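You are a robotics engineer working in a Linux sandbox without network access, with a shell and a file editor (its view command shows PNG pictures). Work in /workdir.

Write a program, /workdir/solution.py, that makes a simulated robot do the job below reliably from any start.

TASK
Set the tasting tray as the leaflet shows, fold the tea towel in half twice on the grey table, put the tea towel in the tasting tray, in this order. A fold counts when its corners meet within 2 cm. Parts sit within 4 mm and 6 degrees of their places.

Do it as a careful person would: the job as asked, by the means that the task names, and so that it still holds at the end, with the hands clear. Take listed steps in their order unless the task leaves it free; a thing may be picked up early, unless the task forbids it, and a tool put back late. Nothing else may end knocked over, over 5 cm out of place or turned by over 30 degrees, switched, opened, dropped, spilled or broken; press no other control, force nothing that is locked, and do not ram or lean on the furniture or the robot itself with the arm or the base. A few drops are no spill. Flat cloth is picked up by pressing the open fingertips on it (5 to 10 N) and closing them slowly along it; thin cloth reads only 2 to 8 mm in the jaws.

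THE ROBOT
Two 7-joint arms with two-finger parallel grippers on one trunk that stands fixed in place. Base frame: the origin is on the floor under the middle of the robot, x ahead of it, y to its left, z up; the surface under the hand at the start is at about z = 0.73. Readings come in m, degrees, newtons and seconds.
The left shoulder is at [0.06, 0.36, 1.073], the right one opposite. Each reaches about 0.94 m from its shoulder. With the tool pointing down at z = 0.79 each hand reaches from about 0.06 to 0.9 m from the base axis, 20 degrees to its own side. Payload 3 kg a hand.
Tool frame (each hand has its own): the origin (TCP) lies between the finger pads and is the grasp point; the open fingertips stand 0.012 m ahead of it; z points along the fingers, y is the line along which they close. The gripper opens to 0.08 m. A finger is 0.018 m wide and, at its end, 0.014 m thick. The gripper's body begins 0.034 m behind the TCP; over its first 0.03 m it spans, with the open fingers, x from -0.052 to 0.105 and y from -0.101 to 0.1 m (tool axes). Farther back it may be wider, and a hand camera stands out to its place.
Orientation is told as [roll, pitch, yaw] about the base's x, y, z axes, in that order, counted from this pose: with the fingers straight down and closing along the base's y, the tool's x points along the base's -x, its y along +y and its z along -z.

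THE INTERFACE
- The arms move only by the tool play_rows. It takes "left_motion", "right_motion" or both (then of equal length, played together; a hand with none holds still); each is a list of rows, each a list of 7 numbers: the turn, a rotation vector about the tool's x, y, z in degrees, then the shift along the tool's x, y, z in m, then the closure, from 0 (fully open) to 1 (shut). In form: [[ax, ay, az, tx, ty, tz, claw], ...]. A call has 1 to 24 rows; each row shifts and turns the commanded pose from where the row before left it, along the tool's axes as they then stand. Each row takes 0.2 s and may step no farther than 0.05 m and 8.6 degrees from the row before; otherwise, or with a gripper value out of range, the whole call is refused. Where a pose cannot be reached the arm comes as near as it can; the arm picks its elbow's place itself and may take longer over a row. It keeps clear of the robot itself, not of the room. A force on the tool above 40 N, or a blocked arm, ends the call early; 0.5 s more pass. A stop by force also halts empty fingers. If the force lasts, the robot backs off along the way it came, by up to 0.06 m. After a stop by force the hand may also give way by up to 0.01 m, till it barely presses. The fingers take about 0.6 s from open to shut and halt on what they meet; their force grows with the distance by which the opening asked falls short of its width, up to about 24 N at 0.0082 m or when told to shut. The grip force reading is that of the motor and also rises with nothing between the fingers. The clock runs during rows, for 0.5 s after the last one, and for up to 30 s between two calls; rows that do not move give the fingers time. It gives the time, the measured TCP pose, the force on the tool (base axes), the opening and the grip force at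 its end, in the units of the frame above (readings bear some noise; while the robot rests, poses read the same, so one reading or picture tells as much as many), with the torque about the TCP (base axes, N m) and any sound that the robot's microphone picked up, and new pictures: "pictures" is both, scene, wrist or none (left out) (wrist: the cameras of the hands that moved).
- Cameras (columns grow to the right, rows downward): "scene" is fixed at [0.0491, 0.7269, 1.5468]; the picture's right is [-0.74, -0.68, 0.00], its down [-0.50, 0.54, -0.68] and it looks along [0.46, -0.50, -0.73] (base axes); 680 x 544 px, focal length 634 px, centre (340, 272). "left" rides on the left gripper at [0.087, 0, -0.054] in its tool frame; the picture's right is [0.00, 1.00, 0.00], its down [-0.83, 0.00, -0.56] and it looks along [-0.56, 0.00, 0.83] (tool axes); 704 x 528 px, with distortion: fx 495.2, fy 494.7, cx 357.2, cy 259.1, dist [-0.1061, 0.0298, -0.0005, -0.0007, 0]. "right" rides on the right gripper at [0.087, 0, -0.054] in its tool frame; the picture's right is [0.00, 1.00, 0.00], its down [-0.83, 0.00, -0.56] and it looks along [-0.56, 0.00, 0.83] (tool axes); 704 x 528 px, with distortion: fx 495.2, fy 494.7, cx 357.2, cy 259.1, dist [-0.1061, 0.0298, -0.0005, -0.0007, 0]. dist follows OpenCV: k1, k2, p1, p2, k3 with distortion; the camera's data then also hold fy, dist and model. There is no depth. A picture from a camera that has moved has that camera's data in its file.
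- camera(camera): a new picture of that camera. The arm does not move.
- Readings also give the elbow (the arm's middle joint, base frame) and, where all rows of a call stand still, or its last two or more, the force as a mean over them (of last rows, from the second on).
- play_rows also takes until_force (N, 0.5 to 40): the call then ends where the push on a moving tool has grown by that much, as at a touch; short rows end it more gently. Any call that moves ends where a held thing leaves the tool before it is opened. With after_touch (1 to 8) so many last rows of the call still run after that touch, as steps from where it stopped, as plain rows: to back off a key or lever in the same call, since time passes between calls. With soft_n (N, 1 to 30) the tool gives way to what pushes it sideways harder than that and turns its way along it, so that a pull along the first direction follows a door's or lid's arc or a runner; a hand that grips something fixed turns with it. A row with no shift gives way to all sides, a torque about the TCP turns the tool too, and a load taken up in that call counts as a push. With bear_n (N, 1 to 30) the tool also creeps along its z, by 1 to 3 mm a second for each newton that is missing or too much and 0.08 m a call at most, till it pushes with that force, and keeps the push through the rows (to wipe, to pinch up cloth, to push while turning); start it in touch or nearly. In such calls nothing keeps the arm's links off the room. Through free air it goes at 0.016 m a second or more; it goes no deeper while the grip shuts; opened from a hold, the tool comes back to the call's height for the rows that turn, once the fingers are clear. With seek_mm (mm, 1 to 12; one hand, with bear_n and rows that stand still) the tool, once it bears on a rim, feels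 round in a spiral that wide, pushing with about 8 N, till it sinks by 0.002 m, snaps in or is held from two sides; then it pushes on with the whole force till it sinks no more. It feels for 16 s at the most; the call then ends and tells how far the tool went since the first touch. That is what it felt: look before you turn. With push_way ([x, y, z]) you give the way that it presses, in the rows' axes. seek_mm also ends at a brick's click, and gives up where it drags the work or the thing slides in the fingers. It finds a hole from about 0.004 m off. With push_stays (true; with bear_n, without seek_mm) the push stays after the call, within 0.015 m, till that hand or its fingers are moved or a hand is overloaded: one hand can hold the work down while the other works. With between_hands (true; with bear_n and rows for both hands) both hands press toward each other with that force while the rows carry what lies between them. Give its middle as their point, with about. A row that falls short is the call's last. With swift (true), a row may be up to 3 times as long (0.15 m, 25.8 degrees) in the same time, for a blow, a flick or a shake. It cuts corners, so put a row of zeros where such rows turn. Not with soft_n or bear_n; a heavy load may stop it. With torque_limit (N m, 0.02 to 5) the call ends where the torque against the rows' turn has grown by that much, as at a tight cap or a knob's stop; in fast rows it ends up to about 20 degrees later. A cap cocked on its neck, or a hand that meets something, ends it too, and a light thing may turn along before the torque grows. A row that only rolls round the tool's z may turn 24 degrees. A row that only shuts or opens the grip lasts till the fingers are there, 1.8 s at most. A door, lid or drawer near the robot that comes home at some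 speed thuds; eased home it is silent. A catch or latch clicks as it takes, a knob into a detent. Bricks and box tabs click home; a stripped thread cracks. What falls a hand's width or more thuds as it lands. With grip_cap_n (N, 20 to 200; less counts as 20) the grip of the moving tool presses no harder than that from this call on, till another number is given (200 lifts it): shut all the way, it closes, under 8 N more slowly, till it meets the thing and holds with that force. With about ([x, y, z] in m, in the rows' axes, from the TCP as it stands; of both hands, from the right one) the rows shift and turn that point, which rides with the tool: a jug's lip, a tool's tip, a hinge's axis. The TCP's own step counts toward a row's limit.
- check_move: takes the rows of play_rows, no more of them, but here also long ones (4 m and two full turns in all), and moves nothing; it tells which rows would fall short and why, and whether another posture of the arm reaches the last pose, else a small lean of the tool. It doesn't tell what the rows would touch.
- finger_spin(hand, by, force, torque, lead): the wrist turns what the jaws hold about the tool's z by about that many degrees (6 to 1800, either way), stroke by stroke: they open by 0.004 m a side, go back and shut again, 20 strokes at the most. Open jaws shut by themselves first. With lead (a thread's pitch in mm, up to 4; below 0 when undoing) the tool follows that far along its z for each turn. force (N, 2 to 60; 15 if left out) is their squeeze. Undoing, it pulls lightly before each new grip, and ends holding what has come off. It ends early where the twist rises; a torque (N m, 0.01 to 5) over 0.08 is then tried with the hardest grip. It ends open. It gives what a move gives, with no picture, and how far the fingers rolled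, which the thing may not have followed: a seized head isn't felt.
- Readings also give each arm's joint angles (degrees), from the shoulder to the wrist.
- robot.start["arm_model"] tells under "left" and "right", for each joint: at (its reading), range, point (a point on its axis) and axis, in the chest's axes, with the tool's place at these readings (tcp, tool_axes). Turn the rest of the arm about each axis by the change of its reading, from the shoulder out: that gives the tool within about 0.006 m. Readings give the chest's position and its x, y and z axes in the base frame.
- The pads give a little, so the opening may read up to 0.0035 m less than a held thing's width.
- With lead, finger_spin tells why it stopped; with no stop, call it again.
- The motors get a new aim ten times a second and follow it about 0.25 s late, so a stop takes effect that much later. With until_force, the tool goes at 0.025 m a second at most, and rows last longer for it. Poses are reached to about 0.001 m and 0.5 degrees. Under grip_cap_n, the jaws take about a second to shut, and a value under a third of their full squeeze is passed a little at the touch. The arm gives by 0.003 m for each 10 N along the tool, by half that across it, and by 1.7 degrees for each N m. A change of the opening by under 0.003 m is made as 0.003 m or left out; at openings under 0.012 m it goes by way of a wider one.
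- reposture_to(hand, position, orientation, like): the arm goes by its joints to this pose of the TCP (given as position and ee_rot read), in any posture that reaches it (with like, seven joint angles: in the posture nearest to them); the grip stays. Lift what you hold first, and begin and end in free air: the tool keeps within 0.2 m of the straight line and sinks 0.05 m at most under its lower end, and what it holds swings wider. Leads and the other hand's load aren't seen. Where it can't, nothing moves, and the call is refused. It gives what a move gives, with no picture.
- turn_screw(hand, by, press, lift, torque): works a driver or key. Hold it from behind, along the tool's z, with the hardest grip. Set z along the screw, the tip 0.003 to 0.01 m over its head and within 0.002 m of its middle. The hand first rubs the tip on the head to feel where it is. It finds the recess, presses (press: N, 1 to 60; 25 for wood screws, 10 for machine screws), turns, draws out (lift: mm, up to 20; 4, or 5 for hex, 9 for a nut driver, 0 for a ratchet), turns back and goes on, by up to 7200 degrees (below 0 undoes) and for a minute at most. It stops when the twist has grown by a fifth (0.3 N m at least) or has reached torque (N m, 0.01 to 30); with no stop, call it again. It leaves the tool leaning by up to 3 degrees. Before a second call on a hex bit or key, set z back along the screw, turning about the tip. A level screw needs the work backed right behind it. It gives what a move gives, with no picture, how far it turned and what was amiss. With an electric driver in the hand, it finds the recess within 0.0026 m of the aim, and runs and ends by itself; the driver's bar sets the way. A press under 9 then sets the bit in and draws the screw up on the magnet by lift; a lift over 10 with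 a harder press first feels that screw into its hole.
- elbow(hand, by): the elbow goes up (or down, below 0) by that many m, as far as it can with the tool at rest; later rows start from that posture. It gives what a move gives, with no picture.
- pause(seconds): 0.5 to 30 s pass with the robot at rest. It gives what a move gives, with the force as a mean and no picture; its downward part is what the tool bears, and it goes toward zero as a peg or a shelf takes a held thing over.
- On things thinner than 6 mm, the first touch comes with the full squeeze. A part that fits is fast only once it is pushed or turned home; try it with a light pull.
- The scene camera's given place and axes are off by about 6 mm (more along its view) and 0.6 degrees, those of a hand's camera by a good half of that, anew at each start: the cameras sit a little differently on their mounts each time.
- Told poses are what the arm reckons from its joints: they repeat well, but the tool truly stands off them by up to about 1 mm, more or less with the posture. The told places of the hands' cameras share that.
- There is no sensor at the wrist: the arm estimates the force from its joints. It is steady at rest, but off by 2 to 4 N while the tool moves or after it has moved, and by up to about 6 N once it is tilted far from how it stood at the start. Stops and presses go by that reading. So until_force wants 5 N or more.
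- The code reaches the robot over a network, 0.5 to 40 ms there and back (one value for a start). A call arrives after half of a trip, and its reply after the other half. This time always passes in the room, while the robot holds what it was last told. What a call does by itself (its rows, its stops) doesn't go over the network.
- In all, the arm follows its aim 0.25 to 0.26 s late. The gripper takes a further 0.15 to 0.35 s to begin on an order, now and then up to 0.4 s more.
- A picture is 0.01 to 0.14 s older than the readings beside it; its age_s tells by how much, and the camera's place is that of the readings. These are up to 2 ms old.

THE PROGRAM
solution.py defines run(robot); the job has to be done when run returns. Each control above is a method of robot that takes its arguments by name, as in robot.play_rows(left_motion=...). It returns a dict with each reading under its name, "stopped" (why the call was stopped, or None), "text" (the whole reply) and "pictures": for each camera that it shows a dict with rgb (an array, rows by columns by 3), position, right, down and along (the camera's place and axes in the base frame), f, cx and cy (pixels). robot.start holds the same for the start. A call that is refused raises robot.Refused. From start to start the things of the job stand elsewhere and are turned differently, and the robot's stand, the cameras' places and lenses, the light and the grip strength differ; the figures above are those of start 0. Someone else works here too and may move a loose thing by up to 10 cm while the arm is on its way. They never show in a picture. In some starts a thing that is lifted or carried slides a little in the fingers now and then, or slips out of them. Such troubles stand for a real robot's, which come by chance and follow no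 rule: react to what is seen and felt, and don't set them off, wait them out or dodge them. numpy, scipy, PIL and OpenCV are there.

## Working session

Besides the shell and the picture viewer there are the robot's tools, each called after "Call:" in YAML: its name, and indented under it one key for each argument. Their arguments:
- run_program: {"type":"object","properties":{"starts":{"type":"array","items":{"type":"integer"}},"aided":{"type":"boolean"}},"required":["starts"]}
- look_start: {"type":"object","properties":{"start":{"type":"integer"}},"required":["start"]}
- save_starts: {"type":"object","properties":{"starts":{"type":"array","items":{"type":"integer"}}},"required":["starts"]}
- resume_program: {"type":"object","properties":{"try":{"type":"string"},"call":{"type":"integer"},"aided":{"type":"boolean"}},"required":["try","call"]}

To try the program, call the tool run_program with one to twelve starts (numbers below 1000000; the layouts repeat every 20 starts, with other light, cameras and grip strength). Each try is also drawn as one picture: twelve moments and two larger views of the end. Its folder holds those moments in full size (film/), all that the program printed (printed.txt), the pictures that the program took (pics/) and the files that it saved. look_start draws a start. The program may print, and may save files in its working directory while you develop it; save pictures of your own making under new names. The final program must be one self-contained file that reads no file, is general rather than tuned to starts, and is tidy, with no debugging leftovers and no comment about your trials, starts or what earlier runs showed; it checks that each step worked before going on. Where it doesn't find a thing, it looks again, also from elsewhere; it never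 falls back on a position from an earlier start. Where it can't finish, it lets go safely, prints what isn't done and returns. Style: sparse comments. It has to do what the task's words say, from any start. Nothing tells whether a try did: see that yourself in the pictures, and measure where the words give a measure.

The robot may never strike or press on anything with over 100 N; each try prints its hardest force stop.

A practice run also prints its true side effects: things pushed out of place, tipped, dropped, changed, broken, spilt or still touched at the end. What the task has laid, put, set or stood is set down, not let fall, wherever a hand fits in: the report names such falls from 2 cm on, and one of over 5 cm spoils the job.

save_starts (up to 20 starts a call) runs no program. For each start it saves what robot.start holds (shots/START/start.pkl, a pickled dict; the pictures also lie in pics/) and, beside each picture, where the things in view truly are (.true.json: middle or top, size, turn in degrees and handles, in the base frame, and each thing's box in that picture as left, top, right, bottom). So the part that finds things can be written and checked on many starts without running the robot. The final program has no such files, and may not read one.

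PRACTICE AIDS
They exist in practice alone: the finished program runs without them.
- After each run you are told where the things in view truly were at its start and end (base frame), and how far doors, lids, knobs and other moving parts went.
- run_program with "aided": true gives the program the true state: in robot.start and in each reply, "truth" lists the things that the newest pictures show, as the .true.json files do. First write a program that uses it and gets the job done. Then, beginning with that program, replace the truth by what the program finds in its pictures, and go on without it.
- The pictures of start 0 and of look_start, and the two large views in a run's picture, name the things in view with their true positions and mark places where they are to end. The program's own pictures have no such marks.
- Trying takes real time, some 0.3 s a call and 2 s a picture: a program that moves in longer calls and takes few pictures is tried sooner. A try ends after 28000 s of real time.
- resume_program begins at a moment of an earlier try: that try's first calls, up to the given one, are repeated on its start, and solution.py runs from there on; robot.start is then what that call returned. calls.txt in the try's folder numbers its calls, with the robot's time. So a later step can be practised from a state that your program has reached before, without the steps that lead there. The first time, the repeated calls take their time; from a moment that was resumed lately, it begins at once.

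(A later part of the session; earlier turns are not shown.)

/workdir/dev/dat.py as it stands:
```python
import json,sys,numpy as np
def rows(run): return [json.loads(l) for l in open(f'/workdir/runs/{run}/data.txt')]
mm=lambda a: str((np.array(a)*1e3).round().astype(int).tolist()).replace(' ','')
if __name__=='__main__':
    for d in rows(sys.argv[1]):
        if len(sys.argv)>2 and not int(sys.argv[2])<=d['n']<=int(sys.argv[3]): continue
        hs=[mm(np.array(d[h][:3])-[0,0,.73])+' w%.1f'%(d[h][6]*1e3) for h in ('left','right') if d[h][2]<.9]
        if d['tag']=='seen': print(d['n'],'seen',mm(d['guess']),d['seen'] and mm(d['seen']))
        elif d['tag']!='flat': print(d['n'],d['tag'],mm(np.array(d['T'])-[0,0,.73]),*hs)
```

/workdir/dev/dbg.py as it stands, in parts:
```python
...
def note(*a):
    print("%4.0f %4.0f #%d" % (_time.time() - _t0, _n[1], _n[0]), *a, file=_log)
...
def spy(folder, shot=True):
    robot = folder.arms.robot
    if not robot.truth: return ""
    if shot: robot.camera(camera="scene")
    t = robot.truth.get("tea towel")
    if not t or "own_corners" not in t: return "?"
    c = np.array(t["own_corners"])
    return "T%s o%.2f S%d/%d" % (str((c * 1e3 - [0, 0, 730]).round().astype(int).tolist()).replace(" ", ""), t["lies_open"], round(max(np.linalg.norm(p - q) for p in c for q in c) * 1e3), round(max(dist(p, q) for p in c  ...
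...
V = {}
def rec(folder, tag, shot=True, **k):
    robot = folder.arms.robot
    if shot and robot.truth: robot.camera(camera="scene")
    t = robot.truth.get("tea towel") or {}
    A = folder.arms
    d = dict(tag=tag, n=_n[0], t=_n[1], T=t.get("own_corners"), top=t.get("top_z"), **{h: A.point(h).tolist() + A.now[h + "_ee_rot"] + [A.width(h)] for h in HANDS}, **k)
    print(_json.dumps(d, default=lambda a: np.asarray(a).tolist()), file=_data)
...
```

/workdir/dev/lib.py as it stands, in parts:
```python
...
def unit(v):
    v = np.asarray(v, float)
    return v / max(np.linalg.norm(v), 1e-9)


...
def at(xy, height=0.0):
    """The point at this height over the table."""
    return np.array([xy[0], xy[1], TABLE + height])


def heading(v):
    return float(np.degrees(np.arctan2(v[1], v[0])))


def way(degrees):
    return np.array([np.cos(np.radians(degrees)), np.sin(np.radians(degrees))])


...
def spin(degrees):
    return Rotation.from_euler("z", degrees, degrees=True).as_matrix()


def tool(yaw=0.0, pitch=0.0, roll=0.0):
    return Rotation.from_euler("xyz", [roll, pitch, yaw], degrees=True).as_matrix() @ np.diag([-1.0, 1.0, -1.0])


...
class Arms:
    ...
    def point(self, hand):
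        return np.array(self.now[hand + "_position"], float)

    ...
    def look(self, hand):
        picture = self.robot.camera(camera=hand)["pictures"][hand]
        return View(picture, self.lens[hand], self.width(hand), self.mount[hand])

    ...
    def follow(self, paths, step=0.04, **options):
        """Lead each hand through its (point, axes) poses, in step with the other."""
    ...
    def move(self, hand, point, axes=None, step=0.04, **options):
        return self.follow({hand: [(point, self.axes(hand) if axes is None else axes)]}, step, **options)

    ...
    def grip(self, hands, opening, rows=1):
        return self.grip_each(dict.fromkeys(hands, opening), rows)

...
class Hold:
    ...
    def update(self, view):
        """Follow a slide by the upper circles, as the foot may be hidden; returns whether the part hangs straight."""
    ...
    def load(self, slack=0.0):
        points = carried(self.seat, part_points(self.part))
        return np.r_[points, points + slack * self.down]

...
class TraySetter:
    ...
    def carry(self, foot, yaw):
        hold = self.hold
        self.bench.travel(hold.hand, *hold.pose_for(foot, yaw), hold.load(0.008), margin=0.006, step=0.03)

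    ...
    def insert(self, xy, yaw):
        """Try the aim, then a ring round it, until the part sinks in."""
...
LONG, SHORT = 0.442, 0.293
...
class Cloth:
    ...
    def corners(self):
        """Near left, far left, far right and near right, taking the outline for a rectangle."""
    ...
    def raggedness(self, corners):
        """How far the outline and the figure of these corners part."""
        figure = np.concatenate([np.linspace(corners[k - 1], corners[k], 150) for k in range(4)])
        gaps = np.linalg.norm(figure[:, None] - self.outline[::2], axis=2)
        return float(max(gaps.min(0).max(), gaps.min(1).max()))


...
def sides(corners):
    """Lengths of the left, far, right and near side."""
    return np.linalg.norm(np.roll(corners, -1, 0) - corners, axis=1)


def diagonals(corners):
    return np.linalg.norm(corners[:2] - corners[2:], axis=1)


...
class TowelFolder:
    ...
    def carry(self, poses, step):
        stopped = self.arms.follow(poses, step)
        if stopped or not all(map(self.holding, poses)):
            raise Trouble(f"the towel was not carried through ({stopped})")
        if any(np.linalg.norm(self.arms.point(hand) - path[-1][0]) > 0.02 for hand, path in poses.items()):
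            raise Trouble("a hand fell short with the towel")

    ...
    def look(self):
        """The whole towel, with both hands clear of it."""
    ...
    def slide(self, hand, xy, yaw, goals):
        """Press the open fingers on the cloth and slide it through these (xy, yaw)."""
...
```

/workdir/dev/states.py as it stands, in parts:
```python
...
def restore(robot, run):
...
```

```bash
cd /workdir; for s in 14 16 17 3 5; do echo == $s; python3 dev/dat.py 125_start$s | awk '/look/{l=$0; if(p)print l; next} /held/{if(!p){print l}; p=1} p&&/held|hung|laid/{print} ' | head -14 | cut -c1-130; done
```

```text
== 14
435 look [[400,262,6],[689,245,9],[671,-195,1],[383,-181,7]]
445 held [[395,244,6],[685,228,9],[673,-177,1],[382,-162,7]] [675,27,30] w2.3 [394,40,32] w2.1
448 hung [[544,-114,49],[529,175,54],[547,183,53],[561,-103,53]]
452 laid [[409,-115,8],[414,175,11],[410,181,1],[408,-110,1]] [620,172,40] w2.3 [618,-108,40] w2.1
458 look [[409,-115,8],[413,175,11],[409,181,1],[408,-110,1]]
468 held [[408,-84,7],[414,141,15],[413,156,1],[409,-82,1]] [613,30,32] w4.2 [414,30,33] w3.8
471 hung [[533,-75,72],[490,-68,74],[510,-66,50],[512,-71,68]]
475 laid [[435,-75,1],[438,-70,18],[415,-65,5],[435,-74,6]] [544,132,40] w4.0 [544,-67,39] w3.6
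481 look [[435,-77,1],[437,-72,19],[415,-67,5],[434,-76,6]]
492 look [[523,-188,1],[528,-190,19],[533,-167,5],[524,-187,6]]
506 look [[523,-188,1],[528,-190,19],[533,-167,5],[524,-187,6]]
520 look [[523,-188,1],[528,-190,19],[533,-167,5],[524,-187,6]]
534 look [[523,-188,1],[528,-190,19],[533,-167,5],[524,-187,6]]
543 held [[527,-170,1],[538,-173,20],[539,-150,5],[528,-169,7]] [637,-266,36] w11.5
== 16
484 look [[751,-139,1],[491,-135,1],[501,308,8],[785,277,15]]
494 held [[768,-125,4],[488,-114,1],[499,293,7],[784,259,15]] [771,77,30] w2.6 [502,90,31] w2.2
497 hung [[625,225,49],[652,-52,47],[642,-63,46],[608,216,68]]
501 laid [[507,225,11],[504,-63,1],[505,-70,9],[531,214,20]] [713,212,41] w2.6 [713,-58,41] w2.2
507 look [[509,224,11],[504,-63,1],[505,-70,9],[533,214,20]]
517 held [[514,204,10],[507,-33,1],[507,-36,9],[533,189,19]] [713,74,32] w4.0 [515,79,33] w4.0
520 hung [[614,-27,54],[625,-26,70],[631,-27,70],[597,-7,76]]
524 laid [[516,-27,13],[532,-28,4],[531,-29,1],[536,-9,21]] [642,177,40] w3.8 [642,-22,40] w3.8
530 look [[516,-27,13],[532,-28,4],[532,-29,1],[537,-8,22]]
540 look [[619,-68,13],[619,-84,4],[618,-84,1],[640,-88,22]]
549 held [[618,-63,13],[618,-79,4],[617,-78,1],[639,-81,21]] [732,-160,32] w13.4
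557 look [[642,-282,25],[638,-282,11],[639,-279,9],[657,-304,28]]
574 look [[624,97,1],[600,57,1],[575,31,1],[592,86,17]]
591 look [[633,68,1],[653,-12,2],[632,41,1],[670,86,19]]
== 17
344 look [[735,279,1],[446,277,1],[445,-166,1],[738,-163,3]]
354 held [[737,260,1],[448,258,1],[444,-149,1],[739,-145,3]] [731,57,30] w2.2 [450,56,32] w2.2
357 hung [[560,192,53],[594,-83,49],[596,-91,48],[588,201,51]]
361 laid [[464,201,4],[463,-85,3],[459,-90,1],[461,206,1]] [670,197,40] w2.2 [669,-86,39] w2.2
367 look [[464,201,4],[463,-85,3],[459,-90,1],[462,206,1]]
377 held [[463,167,3],[464,-53,3],[460,-56,1],[459,169,1]] [666,53,32] w6.1 [467,57,32] w4.3
380 hung [[548,-52,74],[581,-49,82],[572,-49,66],[561,-57,69]]
384 laid [[486,-50,8],[491,-44,1],[480,-48,3],[480,-54,4]] [596,156,41] w2.9 [595,-45,41] w4.3
390 look [[486,-50,8],[491,-44,2],[480,-47,3],[480,-54,4]]
402 look [[573,-179,8],[579,-183,2],[576,-172,3],[569,-173,4]]
411 held [[576,-176,10],[579,-181,2],[576,-170,2],[572,-170,4]] [681,-263,31] w7.9
419 look [[587,-400,15],[593,-388,7],[592,-386,9],[588,-387,10]]
436 look [[581,0,6],[571,-95,17],[530,-128,1],[597,-14,1]]
488 look [[449,-203,16],[599,-23,1],[457,306,23],[418,64,9]]
== 3
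332 look [[390,271,1],[683,278,2],[704,-161,1],[414,-172,1]]
342 held [[385,252,1],[680,261,2],[697,-142,1],[408,-144,1]] [685,60,30] w2.6 [408,50,32] w2.3
345 hung [[566,-91,51],[543,198,48],[559,208,49],[561,-79,59]]
349 laid [[410,-90,2],[408,204,4],[406,210,1],[415,-84,1]] [616,208,40] w2.6 [617,-70,40] w2.3
355 look [[410,-90,2],[408,204,4],[406,210,1],[415,-84,1]]
365 held [[408,-56,4],[404,162,4],[404,174,1],[412,-53,2]] [610,60,33] w4.0 [415,60,32] w4.6
368 hung [[517,-52,68],[509,-62,84],[511,-58,64],[517,-51,67]]
372 laid [[437,-72,2],[453,-81,9],[434,-74,6],[438,-69,4]] [544,131,41] w4.0 [544,-65,40] w4.3
378 look [[437,-72,3],[453,-81,9],[434,-74,6],[438,-68,4]]
388 look [[530,-22,3],[521,-39,9],[528,-20,6],[534,-23,4]]
397 held [[530,-15,2],[522,-32,8],[529,-13,6],[534,-16,4]] [630,-112,32] w5.9
403 look [[537,-243,10],[527,-265,14],[532,-246,13],[538,-249,11]]
420 look [[519,44,1],[518,133,14],[473,108,1],[614,40,1]]
472 look [[488,10,2],[461,-94,1],[650,298,1],[401,401,14]]
== 5
371 look [[734,-160,1],[441,-157,1],[443,289,8],[734,287,1]]
381 held [[734,-142,1],[440,-138,1],[443,272,8],[736,267,1]] [726,63,30] w2.6 [449,63,32] w2.5
384 hung [[595,215,49],[581,-69,49],[572,-77,49],[586,211,50]]
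388 laid [[459,221,1],[459,-74,1],[461,-78,8],[461,215,4]] [669,211,41] w2.6 [669,-66,40] w2.6
395 look [[461,221,1],[459,-74,1],[461,-78,8],[463,215,4]]
405 held [[461,186,1],[457,-39,1],[451,-31,6],[463,180,4]] [667,68,32] w3.6 [469,68,33] w3.6
408 hung [[571,-44,62],[581,-38,67],[585,-47,75],[560,-44,75]]
412 laid [[476,-50,1],[473,-40,1],[487,-54,1],[489,-51,7]] [596,155,40] w3.6 [595,-44,40] w3.5
419 look [[476,-50,1],[473,-39,1],[487,-54,1],[489,-51,8]]
429 look [[576,-16,1],[587,-13,1],[572,-27,1],[575,-29,8]]
438 held [[574,-13,1],[585,-9,1],[571,-25,1],[575,-26,7]] [681,-107,32] w4.6
446 look [[571,-254,8],[582,-249,8],[574,-258,7],[574,-266,13]]
463 look [[561,134,1],[660,79,1],[559,13,4],[581,140,33]]
521 look [[564,343,10],[554,222,43],[667,384,13],[603,227,1]]
```

```bash
cd /workdir; cut -c1-170 runs/125_start11/log.txt | tail -42
```

```text
 326  305 #280   parts {'caddy lid': (0.91, [0.451, -0.015])}
 329  308 #282   parts {'caddy lid': (0.9, [0.454, -0.016])}
 332  312 #284   parts {'caddy lid': (0.91, [0.45, -0.014])}
 334  314 #286   parts {'caddy lid': (0.92, [0.451, -0.015])}
 337  317 #288   parts {'caddy': (0.55, [0.309, -0.39])}
 341  321 #292   inspect caddy None 59
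 341  321 #292  plan caddy 1.97 26 -30 -40
 347  328 #300   grip 0.0398 [-16.7  -0.6  36.3]
 349  331 #303    hold 0.05 0.34 19.7
 350  331 #303    swung 0.52 0.6 20.4
 350  331 #303 TROUBLE the caddy has turned in the fingers {'name': 'leaf caddy', 'centre': [0.344, -0.421, 0.809], 'size': [0.039, 0.039, 0.046], 'yaw': -152.0, 'tilt': 
 354  337 #306    hold -0.06 0.33 -9.1
 354  337 #306    swung 0.44 4.8 25.2
 362  349 #315 tray 0.86 Tray(row=array([ 0.3041536, -0.3169835]), yaw=0.5)
 365  352 #317   parts {'caddy lid': (0.91, [0.451, -0.014])}
 367  354 #319   parts {'caddy lid': (0.92, [0.45, -0.014])}
 370  357 #321   parts {'caddy lid': (0.89, [0.45, -0.015])}
 373  360 #323   parts {'caddy lid': (0.89, [0.449, -0.014])}
 376  364 #325   parts {'caddy lid': (0.9, [0.45, -0.015])}
 378  366 #327   parts {'caddy lid': (0.92, [0.451, -0.014])}
 381  369 #329   parts {}
 381  369 #329 TROUBLE the caddy was not found {'name': 'leaf caddy', 'centre': [0.32, -0.115, 0.749], 'size': [0.039, 0.039, 0.046], 'yaw': -145.0, 'tilt': 90, 'foot_top
 386  372 #332 tray 0.86 Tray(row=array([ 0.3061536, -0.3139835]), yaw=0.0)
 388  374 #334   parts {'caddy lid': (0.9, [0.45, -0.014])}
 392  377 #336   parts {'caddy lid': (0.91, [0.452, -0.015])}
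 395  380 #338   parts {'caddy lid': (0.9, [0.45, -0.016])}
 398  383 #340   parts {'caddy lid': (0.9, [0.451, -0.014])}
 400  385 #342   parts {'caddy lid': (0.91, [0.45, -0.016])}
 403  387 #344   parts {'caddy lid': (0.91, [0.451, -0.015])}
 405  390 #346   parts {}
 405  390 #346 TROUBLE the caddy was not found {'name': 'leaf caddy', 'centre': [0.32, -0.115, 0.749], 'size': [0.039, 0.039, 0.046], 'yaw': -145.0, 'tilt': 90, 'foot_top
 408  393 #349 tray 0.87 Tray(row=array([ 0.3051536, -0.3139835]), yaw=0.0)
 411  396 #351   parts {'caddy lid': (0.9, [0.451, -0.014])}
 415  399 #353   parts {'caddy lid': (0.91, [0.45, -0.015])}
 418  401 #355   parts {'caddy lid': (0.9, [0.45, -0.015])}
 421  405 #357   parts {'caddy lid': (0.89, [0.45, -0.015])}
 424  409 #359   parts {'caddy lid': (0.91, [0.45, -0.015])}
 426  411 #361   parts {'caddy lid': (0.92, [0.45, -0.015])}
 429  414 #363   parts {}
 429  414 #363 TROUBLE the caddy was not found {'name': 'leaf caddy', 'centre': [0.32, -0.115, 0.749], 'size': [0.039, 0.039, 0.046], 'yaw': -145.0, 'tilt': 90, 'foot_top
 432  417 #366 tray 0.85 Tray(row=array([ 0.3061536, -0.3139835]), yaw=0.0)
 432  417 #366 GAVE UP the caddy could not be set
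```

```bash
cd /workdir
cp -r src bak/src_125; ls shots | head -3; python3 - <<'E'
import pickle,numpy as np
np.set_printoptions(suppress=True,precision=4)
s=pickle.load(open('shots/0/start.pkl','rb'))
for h in ('left','right'):
    m=s['arm_model'][h]
    print(h, m.keys() if isinstance(m,dict) else type(m))
    for k,v in m.items():
        if isinstance(v,list) and isinstance(v[0],dict):
            for j in v: print(j)
        else: print(k,v)
E
cat dev/k2.py | head -40; cat dev/states.py | head -20 | cut -c1-200
```

```text
0
1
10
left dict_keys(['at', 'range', 'point', 'axis', 'slides', 'tcp', 'tool_axes'])
at [5.84, 2.89, 4.54, 120.61, -0.06, 56.56, 10.39]
range [[-164.0, 164.0], [-99.0, 99.0], [-164.0, 164.0], [6.0, 174.0], [-164.0, 164.0], [-33.0, 179.0], [-209.0, 119.0]]
point [[0.06, 0.36, 0.0], [0.06, 0.36, 0.0], [0.0758, 0.3584, 0.3156], [0.1569, 0.3435, 0.3115], [0.5166, 0.2771, 0.1684], [0.5166, 0.2771, 0.1684], [0.603, 0.2608, 0.0613]]
axis [[0.0, 0.0, -1.0], [0.1018, 0.9948, 0.0], [-0.0501, 0.0051, -0.9987], [0.1802, 0.9836, -0.004], [-0.82, 0.1524, 0.5518], [0.1807, 0.9835, -0.0031], [0.0013, 0.0029, 1.0]]
slides [False, False, False, False, False, False, False]
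tcp [0.6028, 0.2605, -0.0387]
tool_axes [[-1.0, 0.0003, 0.0013], [0.0003, 1.0, -0.0029], [-0.0013, -0.0029, -1.0]]
right dict_keys(['at', 'range', 'point', 'axis', 'slides', 'tcp', 'tool_axes'])
at [16.71, -2.68, 4.32, 136.18, 0.27, 46.46, 20.8]
range [[-164.0, 164.0], [-99.0, 99.0], [-164.0, 164.0], [6.0, 174.0], [-164.0, 164.0], [-33.0, 179.0], [-209.0, 119.0]]
point [[0.06, -0.36, 0.0], [0.06, -0.36, 0.0], [0.0458, -0.3643, 0.3157], [0.1227, -0.3347, 0.3195], [0.436, -0.2151, 0.115], [0.436, -0.2151, 0.115], [0.5183, -0.1837, 0.008]]
axis [[0.0, 0.0, 1.0], [-0.2875, 0.9578, 0.0], [-0.0449, -0.0135, 0.9989], [-0.3588, 0.9334, -0.0035], [0.6779, 0.2579, -0.6884], [-0.3557, 0.9346, -0.0001], [0.0006, 0.0002, -1.0]]
slides [False, False, False, False, False, False, False]
tcp [0.5184, -0.1837, -0.092]
tool_axes [[-1.0, -0.0005, -0.0006], [-0.0005, 1.0, 0.0002], [0.0006, 0.0002, -1.0]]
def run(robot):
    A = Arms(robot)
    A.follow({"left": [(PARK["left"], tool(-90)), (PARK["left"], tool(-180))], "right": [(PARK["right"], tool())]})
    def check(paths):
        rows = {}
        for h, path in paths.items():
            last, rows[h + "_motion"] = A.pose(h), []
            for p, r in path:
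                rows[h + "_motion"].append([*Rotation.from_matrix(last[1].T @ r).as_rotvec(degrees=True).tolist(), *((p - last[0]) @ last[1]).tolist(), 1.0])
                last = (p, r)
        return robot.check_move(**rows)
    def tilted(yaw, lean): return Rotation.from_rotvec(np.radians(lean) * np.r_[way(yaw + 90), 0]).as_matrix() @ tool(yaw)
    def pair(x, y, z, gap, turn, lean):
        d = way(turn)
        return {"left": (at([x, y] + gap / 2 * d, z), tilted(turn - 180, -lean)), "right": (at([x, y] - gap / 2 * d, z), tilted(turn, -lean))}
    for turn in (0, 90):
      for gap in (.09, .13, .165, .22):
        for lean in (0, 12, 25):
            s = ""
            for x in (.4, .5, .6):
                for y in (0, .1, .2):
                    t = ""
                    for z in (.014, .3):
                        P = pair(x, y, z, gap, turn, lean)
                        t = check({h: [(p + [0, .25 * OUTWARD[h][1], .1], r), (p, r)] for h, (p, r) in P.items()})["text"]
                        s += "X" if "other arm" in t else "r" if "short" in t and "row 2" in t else "."
                    s += " "
                s += "| "
            note(turn, "%.3f %2d" % (gap, lean), s)
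STATES = {'009_start0': ([0.5103424199844144, -0.26332505024414354], 1.0, (0.4179999999999999, -1.86019653227127e-15), (0.825, -0.006981430430498314), {'left': [-0.0033377588291801175, 0.0038226942905
def restore(robot, run):
    robot = Traced(robot)
    if not all(h in (robot.start.get("pictures") or {}) for h in HANDS):
        robot.start = dict(robot.start, pictures={h: robot.camera(camera=h)["pictures"][h] for h in HANDS})
    bench = Bench(robot)
    _pickle.dump(bench.arms.lens, open("lens.pkl", "wb"))
    row, yaw, bench.near_edge, bench.leaflet, mount = STATES[run]
    bench.tray, bench.seated = Tray(np.array(row), yaw), list(LEAFLET_ORDER)
    for h in HANDS:
        bench.arms.mount[h][:] = mount[h]

    return bench
def towel(bench, shot=True):
    if shot: bench.arms.robot.camera(camera="scene")
    t = bench.arms.robot.truth["tea towel"]
    c = np.array(t["own_corners"])
    note("  TOWEL", c.round(3).tolist(), t["lies_open"], {k: v for k, v in t.items() if k not in ("name", "own_corners", "lies_open", "corners", "box", "centre")})
    return c
```

View /workdir/runs/125_start14/film.png

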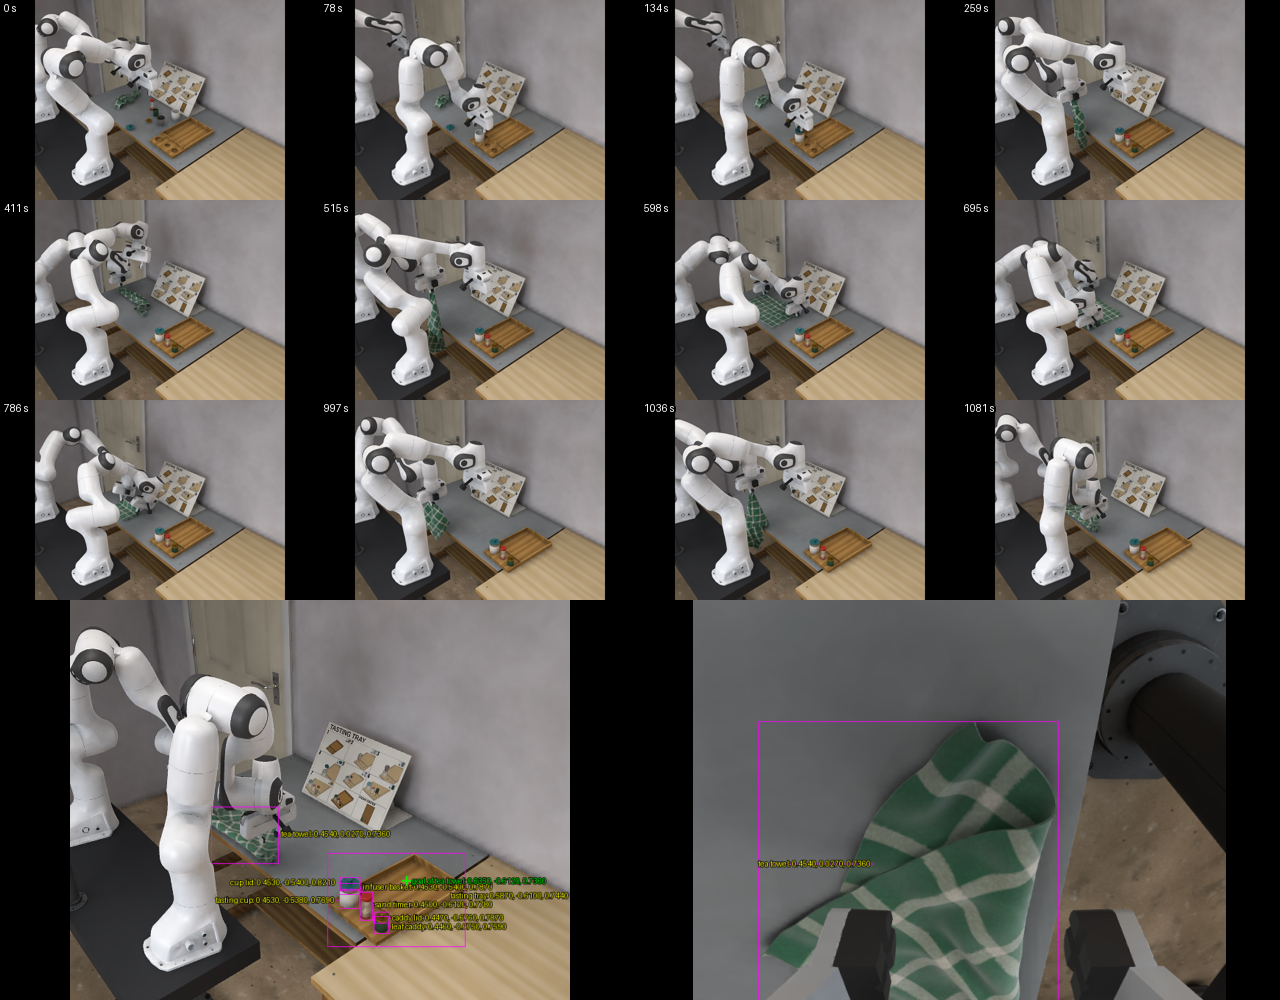

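```bash
cd /workdir; sed -n '/^#49[3-9]/p;/^#50[01] /p;/^#54[0-9]/p' runs/125_start14/trace.txt | cut -c1-230; python3 - <<'E'
import sys; sys.path.insert(0,'dev')
import pickle,numpy as np,cv2
ims=[]
for s in (11,13):
    p=pickle.load(open(f'shots/{s}/start.pkl','rb'))['pictures']['scene']
    im=p['rgb'][...,::-1].copy()
    def pr(P):
        d=np.array(P)-p['position']; return tuple(int(v) for v in (p['cx']+p['f']*d@p['right']/(d@p['along']),p['cy']+p['f']*d@p['down']/(d@p['along'])))
    for x in (.1,.15,.2,.25):
        cv2.line(im,pr((x,-.6,.74)),pr((x,.5,.74)),(0,0,255),1); cv2.putText(im,str(x),pr((x,-.1,.74)),0,.4,(0,255,255))
    ims.append(im)
cv2.imwrite('view/a.png',np.hstack(ims))
E
```

```text
#493 828.2 play_rows L[19 [  65.5  700.  -186.8] c0.00] p[0.4214 0.4499 1.0995] r[-0.4 -0.3 -0.3] f[ 0.1 -0.2 -0.2] w0.0798 g0 {}  stops so far: 4, the hardest at 40 N
#494 830.4 play_rows R[8 [-210.8  107.2  298.3] c0.06] p[ 0.6318 -0.3093  0.8041] r[ 1.8  0.3 -1.4] f[0.5 1.3 0. ] w0.0750 g0 {}  stops so far: 4, the hardest at 40 N
#495 831.3 play_rows R[2 [-0.4 -0.3 34.1] c0.06] p[ 0.6323 -0.3083  0.7724] r[ 2.  -0.3 -1.4] f[-2.8  3.2  7.7] w0.0750 g0 {}  stops so far: 4, the hardest at 40 N
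#496 832.3 play_rows R[10 [ 0.2 -1.3 38.4] c0.06] p[ 0.6321 -0.3084  0.7724] r[ 1.9 -0.2 -1.6] f[-1.6  3.   4.6] w0.0750 g0 {'until_force': 8} stopped in row 2 (right hand): the force on the tool changed by as much as was asked; t
#497 833.0 play_rows R[1 [ 0.  -0.1  4. ] c0.06] p[ 0.632  -0.3084  0.7722] r[ 1.7 -0.2 -1.5] f[-3.8  4.4 12.5] w0.0748 g0 {}  stops so far: 4, the hardest at 40 N
#498 837.5 play_rows R[20 [ 0.  37.4  0. ] c1.00] p[ 0.633  -0.2706  0.7699] r[ 2.6 -0.1 -1.5] f[0.4 2.1 0.2] w0.0000 g33 {}  stops so far: 4, the hardest at 40 N
#499 838.2 play_rows R[1 [0. 0. 0.] c1.00] p[ 0.633  -0.2707  0.7699] r[ 2.6 -0.1 -1.5] f[0.4 2.  0.2] w0.0000 g34 {}  stops so far: 4, the hardest at 40 N
#500 839.5 play_rows R[1 [0. 0. 0.] c0.44] p[ 0.633  -0.2707  0.7699] r[ 2.6 -0.1 -1.5] f[0.5 2.2 0.3] w0.0445 g0 {}  stops so far: 4, the hardest at 40 N
#501 840.8 play_rows R[4 [ -0.1   2.  -70. ] c0.44] p[ 0.6333 -0.2699  0.8395] r[-0.2 -0.4 -1.5] f[0.9 1.3 1. ] w0.0445 g0 {}  stops so far: 4, the hardest at 40 N
#540 923.1 play_rows R[20 [ 0.  37.4  0. ] c1.00] p[ 0.6374 -0.2661  0.7491] r[ 2.1 -0.6  1.6] f[ 0.9 -1.7  4.5] w0.0115 g43 {}  stops so far: 5, the hardest at 40 N
#541 923.8 play_rows R[1 [0. 0. 0.] c1.00] p[ 0.6374 -0.2661  0.7492] r[ 2.1 -0.6  1.6] f[ 0.9 -1.5  4.2] w0.0115 g43 {}  stops so far: 5, the hardest at 40 N
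#542 925.3 play_rows R[5 [ -0.2   0.7 -20. ] c1.00] p[ 0.6367 -0.2659  0.7656] r[ 2.4 -0.8  1.6] f[ 1.6  1.9 -5.1] w0.0115 g43 {}  stops so far: 5, the hardest at 40 N
#543 925.3 camera {'camera': 'scene'} 
#544 929.9 play_rows R[20 [   2.3 -237.7    8.5] c1.00] p[ 0.6306 -0.5034  0.7576] r[ 0.3  0.9 -1.5] f[ 0.2  4.2 -1.8] w0.0115 g43 {}  stops so far: 5, the hardest at 40 N
#545 931.0 play_rows R[1 [0. 0. 0.] c0.69] p[ 0.6308 -0.5034  0.7585] r[ 0.   0.5 -1. ] f[0.  2.4 0.8] w0.0246 g0 {}  stops so far: 5, the hardest at 40 N
#546 932.1 play_rows R[3 [ -0.1 -12.   -6. ] c0.69] p[ 0.6308 -0.5151  0.7644] r[ 0.   0.5 -1. ] f[0.7 4.9 1.5] w0.0248 g1 {}  stops so far: 5, the hardest at 40 N
#547 933.4 play_rows R[4 [  0.6   0.  -70. ] c0.69] p[ 0.6305 -0.5151  0.8339] r[ 0.   0.5 -1. ] f[-0.3  1.6  0.6] w0.0246 g0 {}  stops so far: 5, the hardest at 40 N
#548 934.8 play_rows R[4 [ -25.9   46.4 -152.2] c0.00] p[ 0.6823 -0.4684  0.9808] r[-0.4 24.8 -0.1] f[-0.5  3.5  0. ] w0.0800 g0 {}  stops so far: 5, the hardest at 40 N
#549 934.8 camera {'camera': 'right'} 
```

View /workdir/view/a.png

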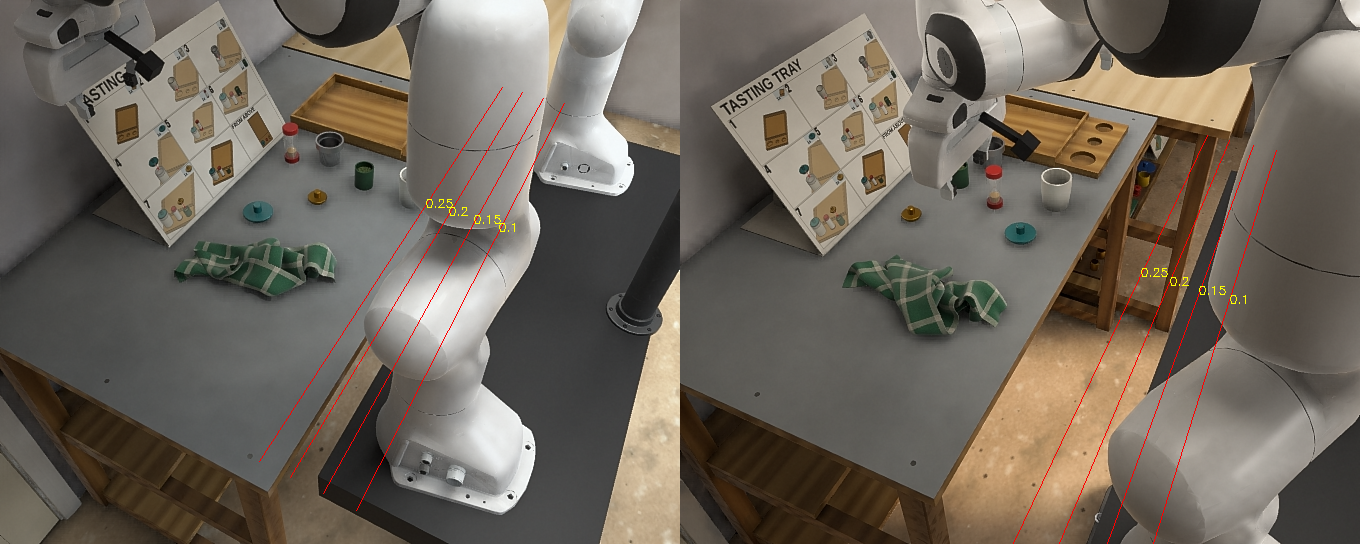

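```bash
cd /workdir; cat dev/top.py; cat dev/ph1.py; for s in 14 16 3; do echo == $s; python3 dev/dat.py 125_start$s 0 490 | grep -n -E "edge|laid|look|pulled|diagonal" | tail -22 | head -16 | cut -c1-140; done
```

```text
import sys; sys.path.insert(0,'/workdir/dev')
from t6 import *
import json
# top.py half scale cols run@n,n : rectified hand picture at or before call n, with true corners
half,scale,cols=float(sys.argv[1]),float(sys.argv[2]),int(sys.argv[3]); out=[];names=[]
for a in sys.argv[4:]:
    run,ks=a.split('@'); S,log=load(run); D={r['n']:r for r in map(json.loads,open(f'/workdir/runs/{run}/data.txt'))}
    for k in map(int,ks.split(',')):
        T=np.array(D[k]['T']); v=S[max(c for c in S if c<=k and S[c].hand in HANDS)].view()
        cl=Cloth(v,Grid.around(T.mean(0)[:2],.42,.001),tray_of(run))
        g=Grid.around(cl.middle,half,.001/scale); rgb,ok=v.chart(g,.003); im=np.ascontiguousarray((rgb*ok[...,None]).astype(np.uint8)[...,::-1])
        for i,p in enumerate(T):
            q=tuple(int(round(x)) for x in g.index(p[:2])[::-1]); cv2.circle(im,q,2,(0,0,255),-1); cv2.putText(im,str(i),(q[0]+4,q[1]+4+3*i),0,.4,(0,255,255))
        out.append(im); names.append(f'{run}@{k}')
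mont(out,'/workdir/view/a.png',cols,1,names)
import sys, json, glob, numpy as np
for d in sorted(glob.glob('/workdir/runs/%s_start*' % sys.argv[1])):
    print(d.split('/')[-1]); out = []
    for l in open(d + '/data.txt'):
        r = json.loads(l); T = np.array(r['T']) if r.get('T') else None
        if r['tag'] == 'tail':
            k = np.linalg.norm(T[:, :2] - r['tail'], axis=1)
            out.append('#%d tail c%d %d L%d a%d' % (r['n'], k.argmin(), k.min() * 1e3, r['length'] * 1e3, r['angle']))
        elif r['tag'] == 'hang':
            k = np.linalg.norm(T - r['left'][:3], axis=1)
            out.append('#%d hang c%d %d low c%d %d w%.1f' % (r['n'], k.argmin(), k.min() * 1e3, T[:, 2].argmin(), (r['left'][2] - T[:, 2].min()) * 1e3, r['left'][6] * 1e3))
        elif r['tag'] == 'diagonal':
            ks = [np.linalg.norm(T - r[h][:3], axis=1) for h in ('left', 'right')]
            out.append('#%d DIAG %d ' % (r['n'], r['gap'] * 1e3) + ' '.join('c%d %d' % (k.argmin(), k.min() * 1e3) for k in ks))
            print('  ', ' | '.join(out)); out = []
    if out: print('  ', ' | '.join(out))
== 14
1:196 look [[467,139,2],[549,105,1],[717,232,1],[628,174,33]]
6:242 diagonal [[534,-200,338],[558,6,216],[535,315,351],[591,177,203]]
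7:249 look [[425,-233,10],[569,-57,1],[395,283,13],[593,152,4]]
12:294 diagonal [[534,-226,337],[521,-19,205],[535,344,348],[534,141,169]]
13:301 look [[411,-250,2],[571,-84,1],[397,266,29],[595,106,3]]
18:346 diagonal [[534,327,353],[566,152,166],[534,-232,346],[522,-27,144]]
19:353 look [[395,288,24],[619,142,11],[403,-225,23],[623,-57,1]]
20:364 edge [[416,305,13],[608,150,12],[398,-225,33],[622,-59,1]] [592,144,34] w2.3 [407,-210,32] w2.1
22:374 laid [[392,262,6],[654,252,5],[638,-190,20],[416,-179,7]] [640,239,19] w2.3 [639,-174,19] w2.1
23:383 look [[393,262,6],[683,251,9],[663,-183,19],[418,-180,7]]
24:392 pulled [[393,262,6],[683,251,9],[674,-180,18],[399,-179,3]] [408,-154,16] w8.6 [651,-141,15] w9.9
25:396 look [[393,263,7],[682,249,9],[665,-190,4],[392,-178,6]]
26:405 pulled [[393,263,7],[685,254,7],[669,-190,11],[393,-178,6]] [661,236,14] w10.5 [648,-159,15] w9.5
27:409 look [[396,262,6],[683,248,9],[672,-191,7],[393,-178,6]]
28:418 pulled [[396,262,6],[683,248,9],[676,-191,1],[382,-180,3]] [404,-154,15] w9.9 [650,-158,15] w9.7
29:422 look [[396,263,7],[683,247,9],[669,-194,2],[380,-177,7]]
== 16
6:248 diagonal [[634,-134,344],[672,-44,289],[641,348,364],[658,241,150]]
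7:255 look [[527,-138,33],[587,-52,1],[536,347,26],[717,241,12]]
12:298 diagonal [[633,-131,338],[634,44,138],[636,353,342],[624,273,205]]
13:306 look [[490,-125,16],[720,27,1],[490,351,8],[642,256,10]]
14:317 edge [[498,-129,13],[699,14,5],[486,366,3],[640,259,10]] [505,338,33] w2.6 [686,24,32] w2.6
16:327 laid [[487,-109,10],[749,-145,1],[656,278,1],[615,257,5]] [735,284,19] w2.6 [735,-129,19] w2.6
17:336 look [[488,-108,10],[780,-143,1],[667,277,1],[618,256,6]]
22:381 diagonal [[633,-131,338],[628,20,121],[625,356,364],[659,186,306]]
23:388 look [[511,-102,10],[724,35,1],[502,378,2],[655,260,25]]
24:399 edge [[497,-94,26],[718,31,1],[505,375,4],[645,271,12]] [635,272,34] w1.8 [503,-78,32] w3.0
26:409 laid [[735,-141,15],[525,-147,1],[486,297,7],[745,281,3]] [735,280,20] w1.4 [734,-125,19] w3.0
27:418 look [[764,-135,1],[523,-143,1],[495,302,7],[774,277,6]]
28:427 pulled [[773,-134,1],[520,-136,1],[497,308,7],[781,305,11]] [760,293,14] w9.9 [757,-98,14] w9.6
29:431 look [[771,-131,1],[520,-136,1],[500,307,7],[784,287,15]]
30:440 pulled [[782,-129,0],[516,-136,1],[500,307,7],[784,287,15]] [523,-108,16] w9.0 [768,-109,15] w9.8
31:444 look [[768,-132,1],[509,-136,1],[500,307,8],[785,284,15]]
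== 3
1:189 look [[465,270,2],[576,240,1],[716,368,2],[685,277,36]]
4:223 look [[690,444,18],[669,300,2],[658,1,1],[707,197,2]]
9:268 diagonal [[537,380,333],[538,268,136],[528,-96,328],[542,33,213]]
10:276 look [[376,407,3],[622,303,5],[436,-74,2],[528,50,3]]
11:287 edge [[384,408,1],[603,312,7],[428,-80,15],[529,50,3]] [590,303,32] w2.3 [416,-47,31] w2.6
13:297 laid [[392,276,1],[654,280,1],[669,-164,6],[421,-164,1]] [640,266,19] w2.3 [641,-144,18] w2.6
14:306 look [[392,276,1],[684,279,2],[683,-160,2],[422,-164,1]]
15:315 pulled [[392,275,1],[684,279,2],[706,-160,1],[412,-167,1]] [429,-140,16] w9.2 [678,-138,14] w9.9
16:319 look [[392,275,1],[684,279,2],[702,-160,1],[414,-166,1]]
17:328 pulled [[390,274,1],[684,279,2],[704,-160,1],[413,-175,1]] [422,251,14] w9.6 [434,-148,16] w9.6
18:332 look [[390,271,1],[683,278,2],[704,-161,1],[414,-172,1]]
21:349 laid [[410,-90,2],[408,204,4],[406,210,1],[415,-84,1]] [616,208,40] w2.6 [617,-70,40] w2.3
22:355 look [[410,-90,2],[408,204,4],[406,210,1],[415,-84,1]]
25:372 laid [[437,-72,2],[453,-81,9],[434,-74,6],[438,-69,4]] [544,131,41] w4.0 [544,-65,40] w4.3
26:378 look [[437,-72,3],[453,-81,9],[434,-74,6],[438,-68,4]]
27:388 look [[530,-22,3],[521,-39,9],[528,-20,6],[534,-23,4]]
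```

```bash
cd /workdir; python3 dev/top.py .27 .75 4 125_start14@249,301,353,435 125_start16@255,388,418,484 125_start3@276,306,332,355
```

```text
(no output)
```

View /workdir/view/a.png

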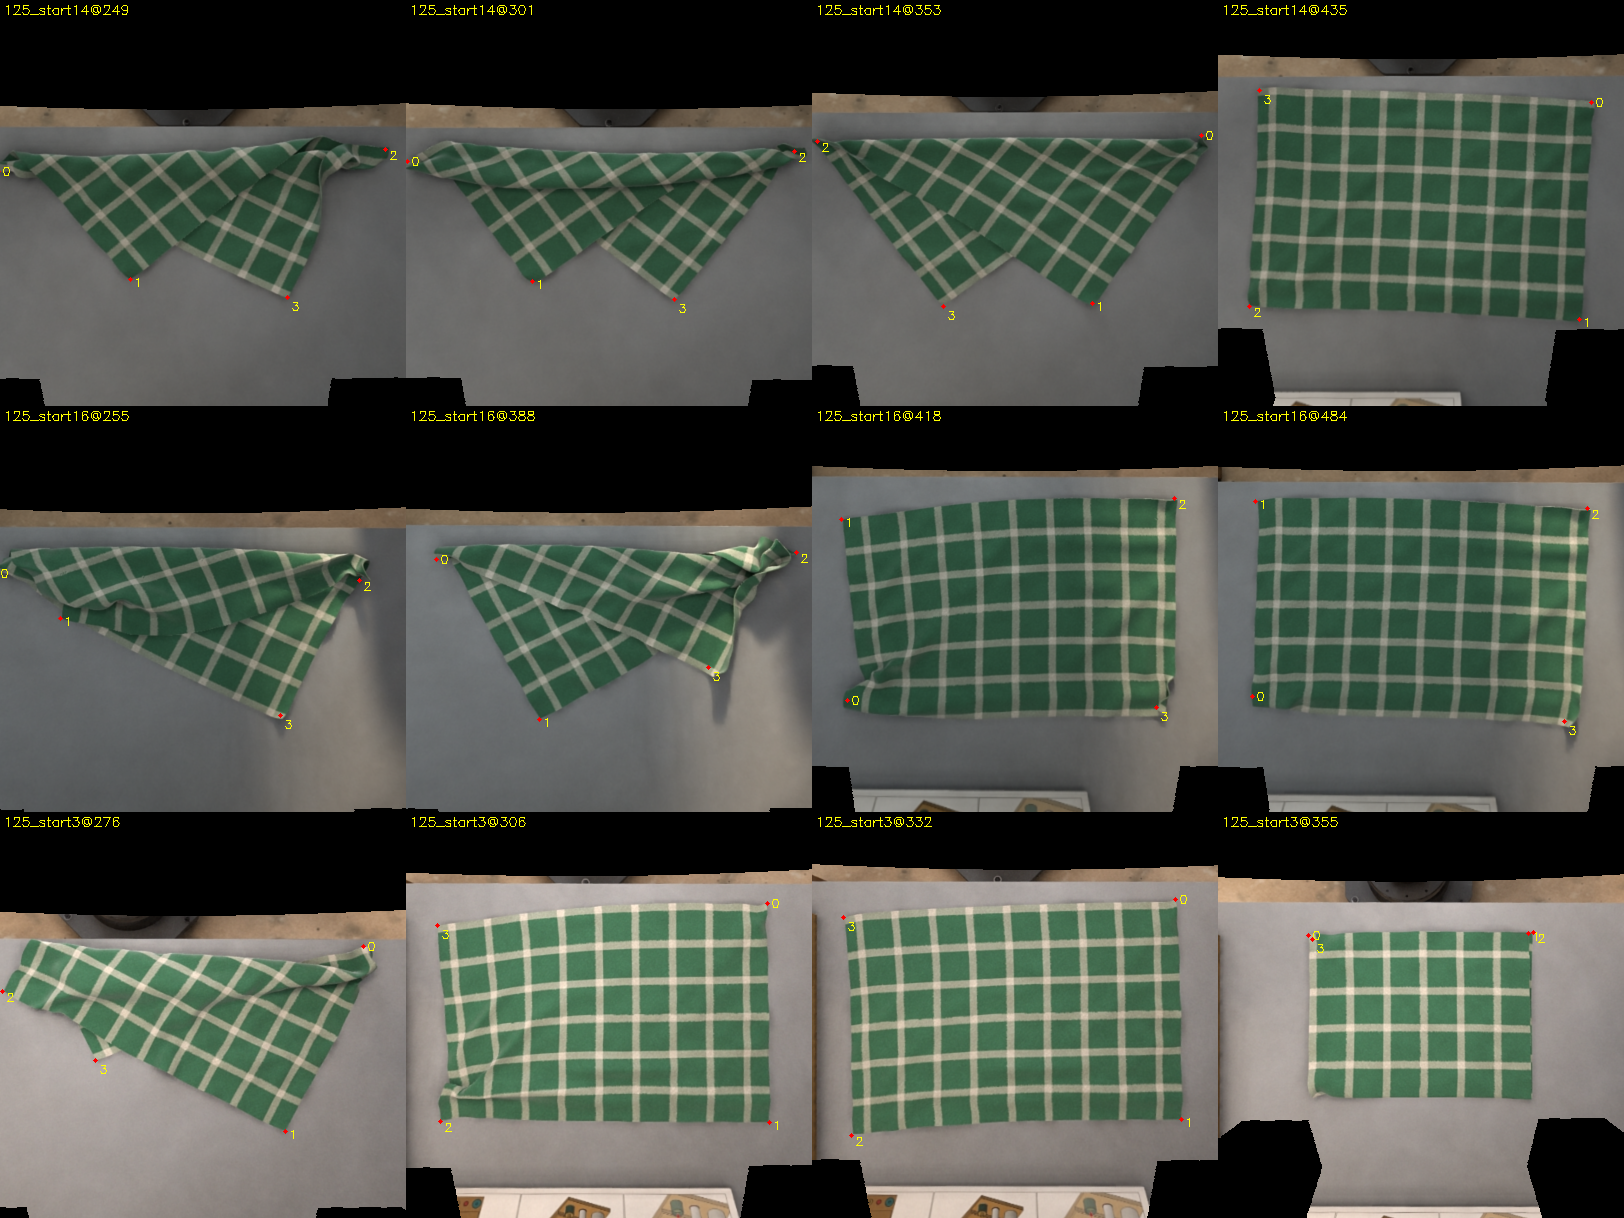

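```bash
cd /workdir
cat > dev/xf.py <<'E'
def run(robot):
    b = restore(robot, RUN)
    f = TowelFolder(b); A = b.arms
    V.update(dict(fold1=(.045,.007,.007,55), fold2=(.08,.007,.016,50), rag=.022, over=.035, inset=.085, end=.114, top=.1, last=35, high=.04), **VV)
    f.place, f.folds = f.flat_place - [.02, 0], 1
    def see():
        c = f.look(); k = c.corners()
        note("LOOK", "area %.4f" % c.area, (sides(k) * 1e3).round(), (diagonals(k) * 1e3).round(), "rag %.0f" % (c.raggedness(k) * 1e3), spy(f, False), (k * 1e3).round().tolist())
        rec(f, "look", False, corners=k)
        return k
    def rolled(turn, roll): return spin(turn) @ tool(0, 0, roll)
    try:
        if "slide" in DO:
            k = see()
            turn = heading(k[0] + k[1] - k[2] - k[3]) - 90
            xy = (k[0] + k[1]) / 2 - .06 * way(turn + 90)
            goal = np.array([f.near + .17, YL + V["over"] - .06])
            f.slide("left", xy, turn - 90, [(goal, -90)])
            f.place = goal - [0, .09]
        else:
            f.place = np.array([f.near + .17, YL - .11])
        k = see()
        if "flip" in DO:
            along = unit(k[0] + k[1] - k[2] - k[3]); turn = heading(along) - 90
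            edge = k[0] + V["inset"] * unit(k[1] - k[0])
            tcp = edge + along * (YL + .015 - edge[1])
            depth = (edge - tcp) @ along
            note("depth", depth, turn)
            A.opening["left"] = .06
            A.follow({"left": [(at(tcp + .06 * along, .2), rolled(turn, -40)), (at(tcp + .07 * along, .02), rolled(turn, -75))]})
            A.move("left", at(tcp, .007), rolled(turn, -75), .02); A.look("left")
            note(A.point("left"), A.now["left_ee_rot"], A.now["left_joint angles"])
            A.grip(["left"], .012); A.grip(["left"], 0); A.look("left"); rec(f, "held")
            fold = edge - SHORT / 2 * along
            r0 = SHORT / 2 - depth; r1 = r0 - .012 + V.get("more", 0)
            def pose(y, z, roll): return at(fold + y * along, z), rolled(turn, roll)
            top = V["top"]
            f.carry({"left": [pose(.93 * r0, .35 * top, -62), pose(.65 * r0, .72 * top, -42), pose(.25 * r0, .95 * top, -15), pose(-.15 * r0, top, 10)]}, .015)
            rec(f, "top"); A.look("left")
            f.carry({"left": [pose(-.55 * r1, .85 * top, 35), pose(-.85 * r1, .062, 42), pose(-r1, V["high"], V["last"])]}, .012)
            rec(f, "laid"); A.look("left")
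            A.grip(["left"], .036); rec(f, "open")
            A.follow({"left": [pose(-r1 - .03, V["high"] + .005, V["last"]), pose(-r1 - .05, .1, V["last"])]}, .008)
            f.folds, f.place = 2, (k[0] + k[1]) / 2 - .22 * along
            k = see()
    except Trouble as t:
        note("TROUBLE", t)
E
./rx dev/xf.py "RUN='101_start9'; YL=.53; DO='slide flip'; VV={}"
```

```text
(no output)
```

Call:
resume_program:
  try: "113_start9"
  call: 345
  aided: true

```text
start 9: the program ran to its end; ended at 561 s after 31 calls; force stops 0; side effects: none; picture: runs/126_start9/film.png
truly, at the start (base frame, m): tasting cup middle [0.57, -0.104, 0.763], turned 75.0 degrees; infuser basket middle [0.368, -0.138, 0.757], turned -12.0 degrees; cup lid middle [0.446, 0.068, 0.743], turned 147.0 degrees; sand timer middle [0.343, -0.036, 0.772], turned -84.0 degrees; leaf caddy middle [0.499, -0.022, 0.753], turned -93.0 degrees; caddy lid middle [0.552, 0.068, 0.742], turned -178.0 degrees; tea towel middle [0.487, 0.257, 0.752], its own corners [[0.349, 0.224, 0.731], [0.447, 0.19, 0.731], [0.59, 0.345, 0.731], [0.565, 0.367, 0.731]], 20% lying open; grey table top [0.58, 0.015, 0.73], turned -90.0 degrees; tasting tray top [0.543, -0.315, 0.736], turned -90.0 degrees; tasting tray middle [0.495, -0.315, 0.744], turned -90.0 degrees; tasting tray leaflet middle [0.774, 0.026, 0.863], turned -91.0 degrees
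truly, at the end (base frame, m): tasting cup middle [0.358, -0.249, 0.769], turned 75.0 degrees; infuser basket middle [0.358, -0.249, 0.787], turned 38.0 degrees; cup lid middle [0.359, -0.248, 0.821], turned 158.0 degrees; sand timer middle [0.358, -0.323, 0.778], turned -131.0 degrees; leaf caddy middle [0.357, -0.387, 0.759], turned -142.0 degrees; caddy lid middle [0.357, -0.386, 0.787], turned 152.0 degrees; tea towel middle [0.425, 0.342, 0.735], its own corners [[0.328, 0.268, 0.736], [0.323, 0.269, 0.731], [0.326, 0.266, 0.734], [0.335, 0.262, 0.733]], 26% lying open; grey table top [0.58, 0.015, 0.73], turned -90.0 degrees; tasting tray top [0.543, -0.315, 0.736], turned -90.0 degrees; tasting tray middle [0.495, -0.315, 0.744], turned -90.0 degrees; tasting tray leaflet middle [0.774, 0.026, 0.863], turned -91.0 degrees
```

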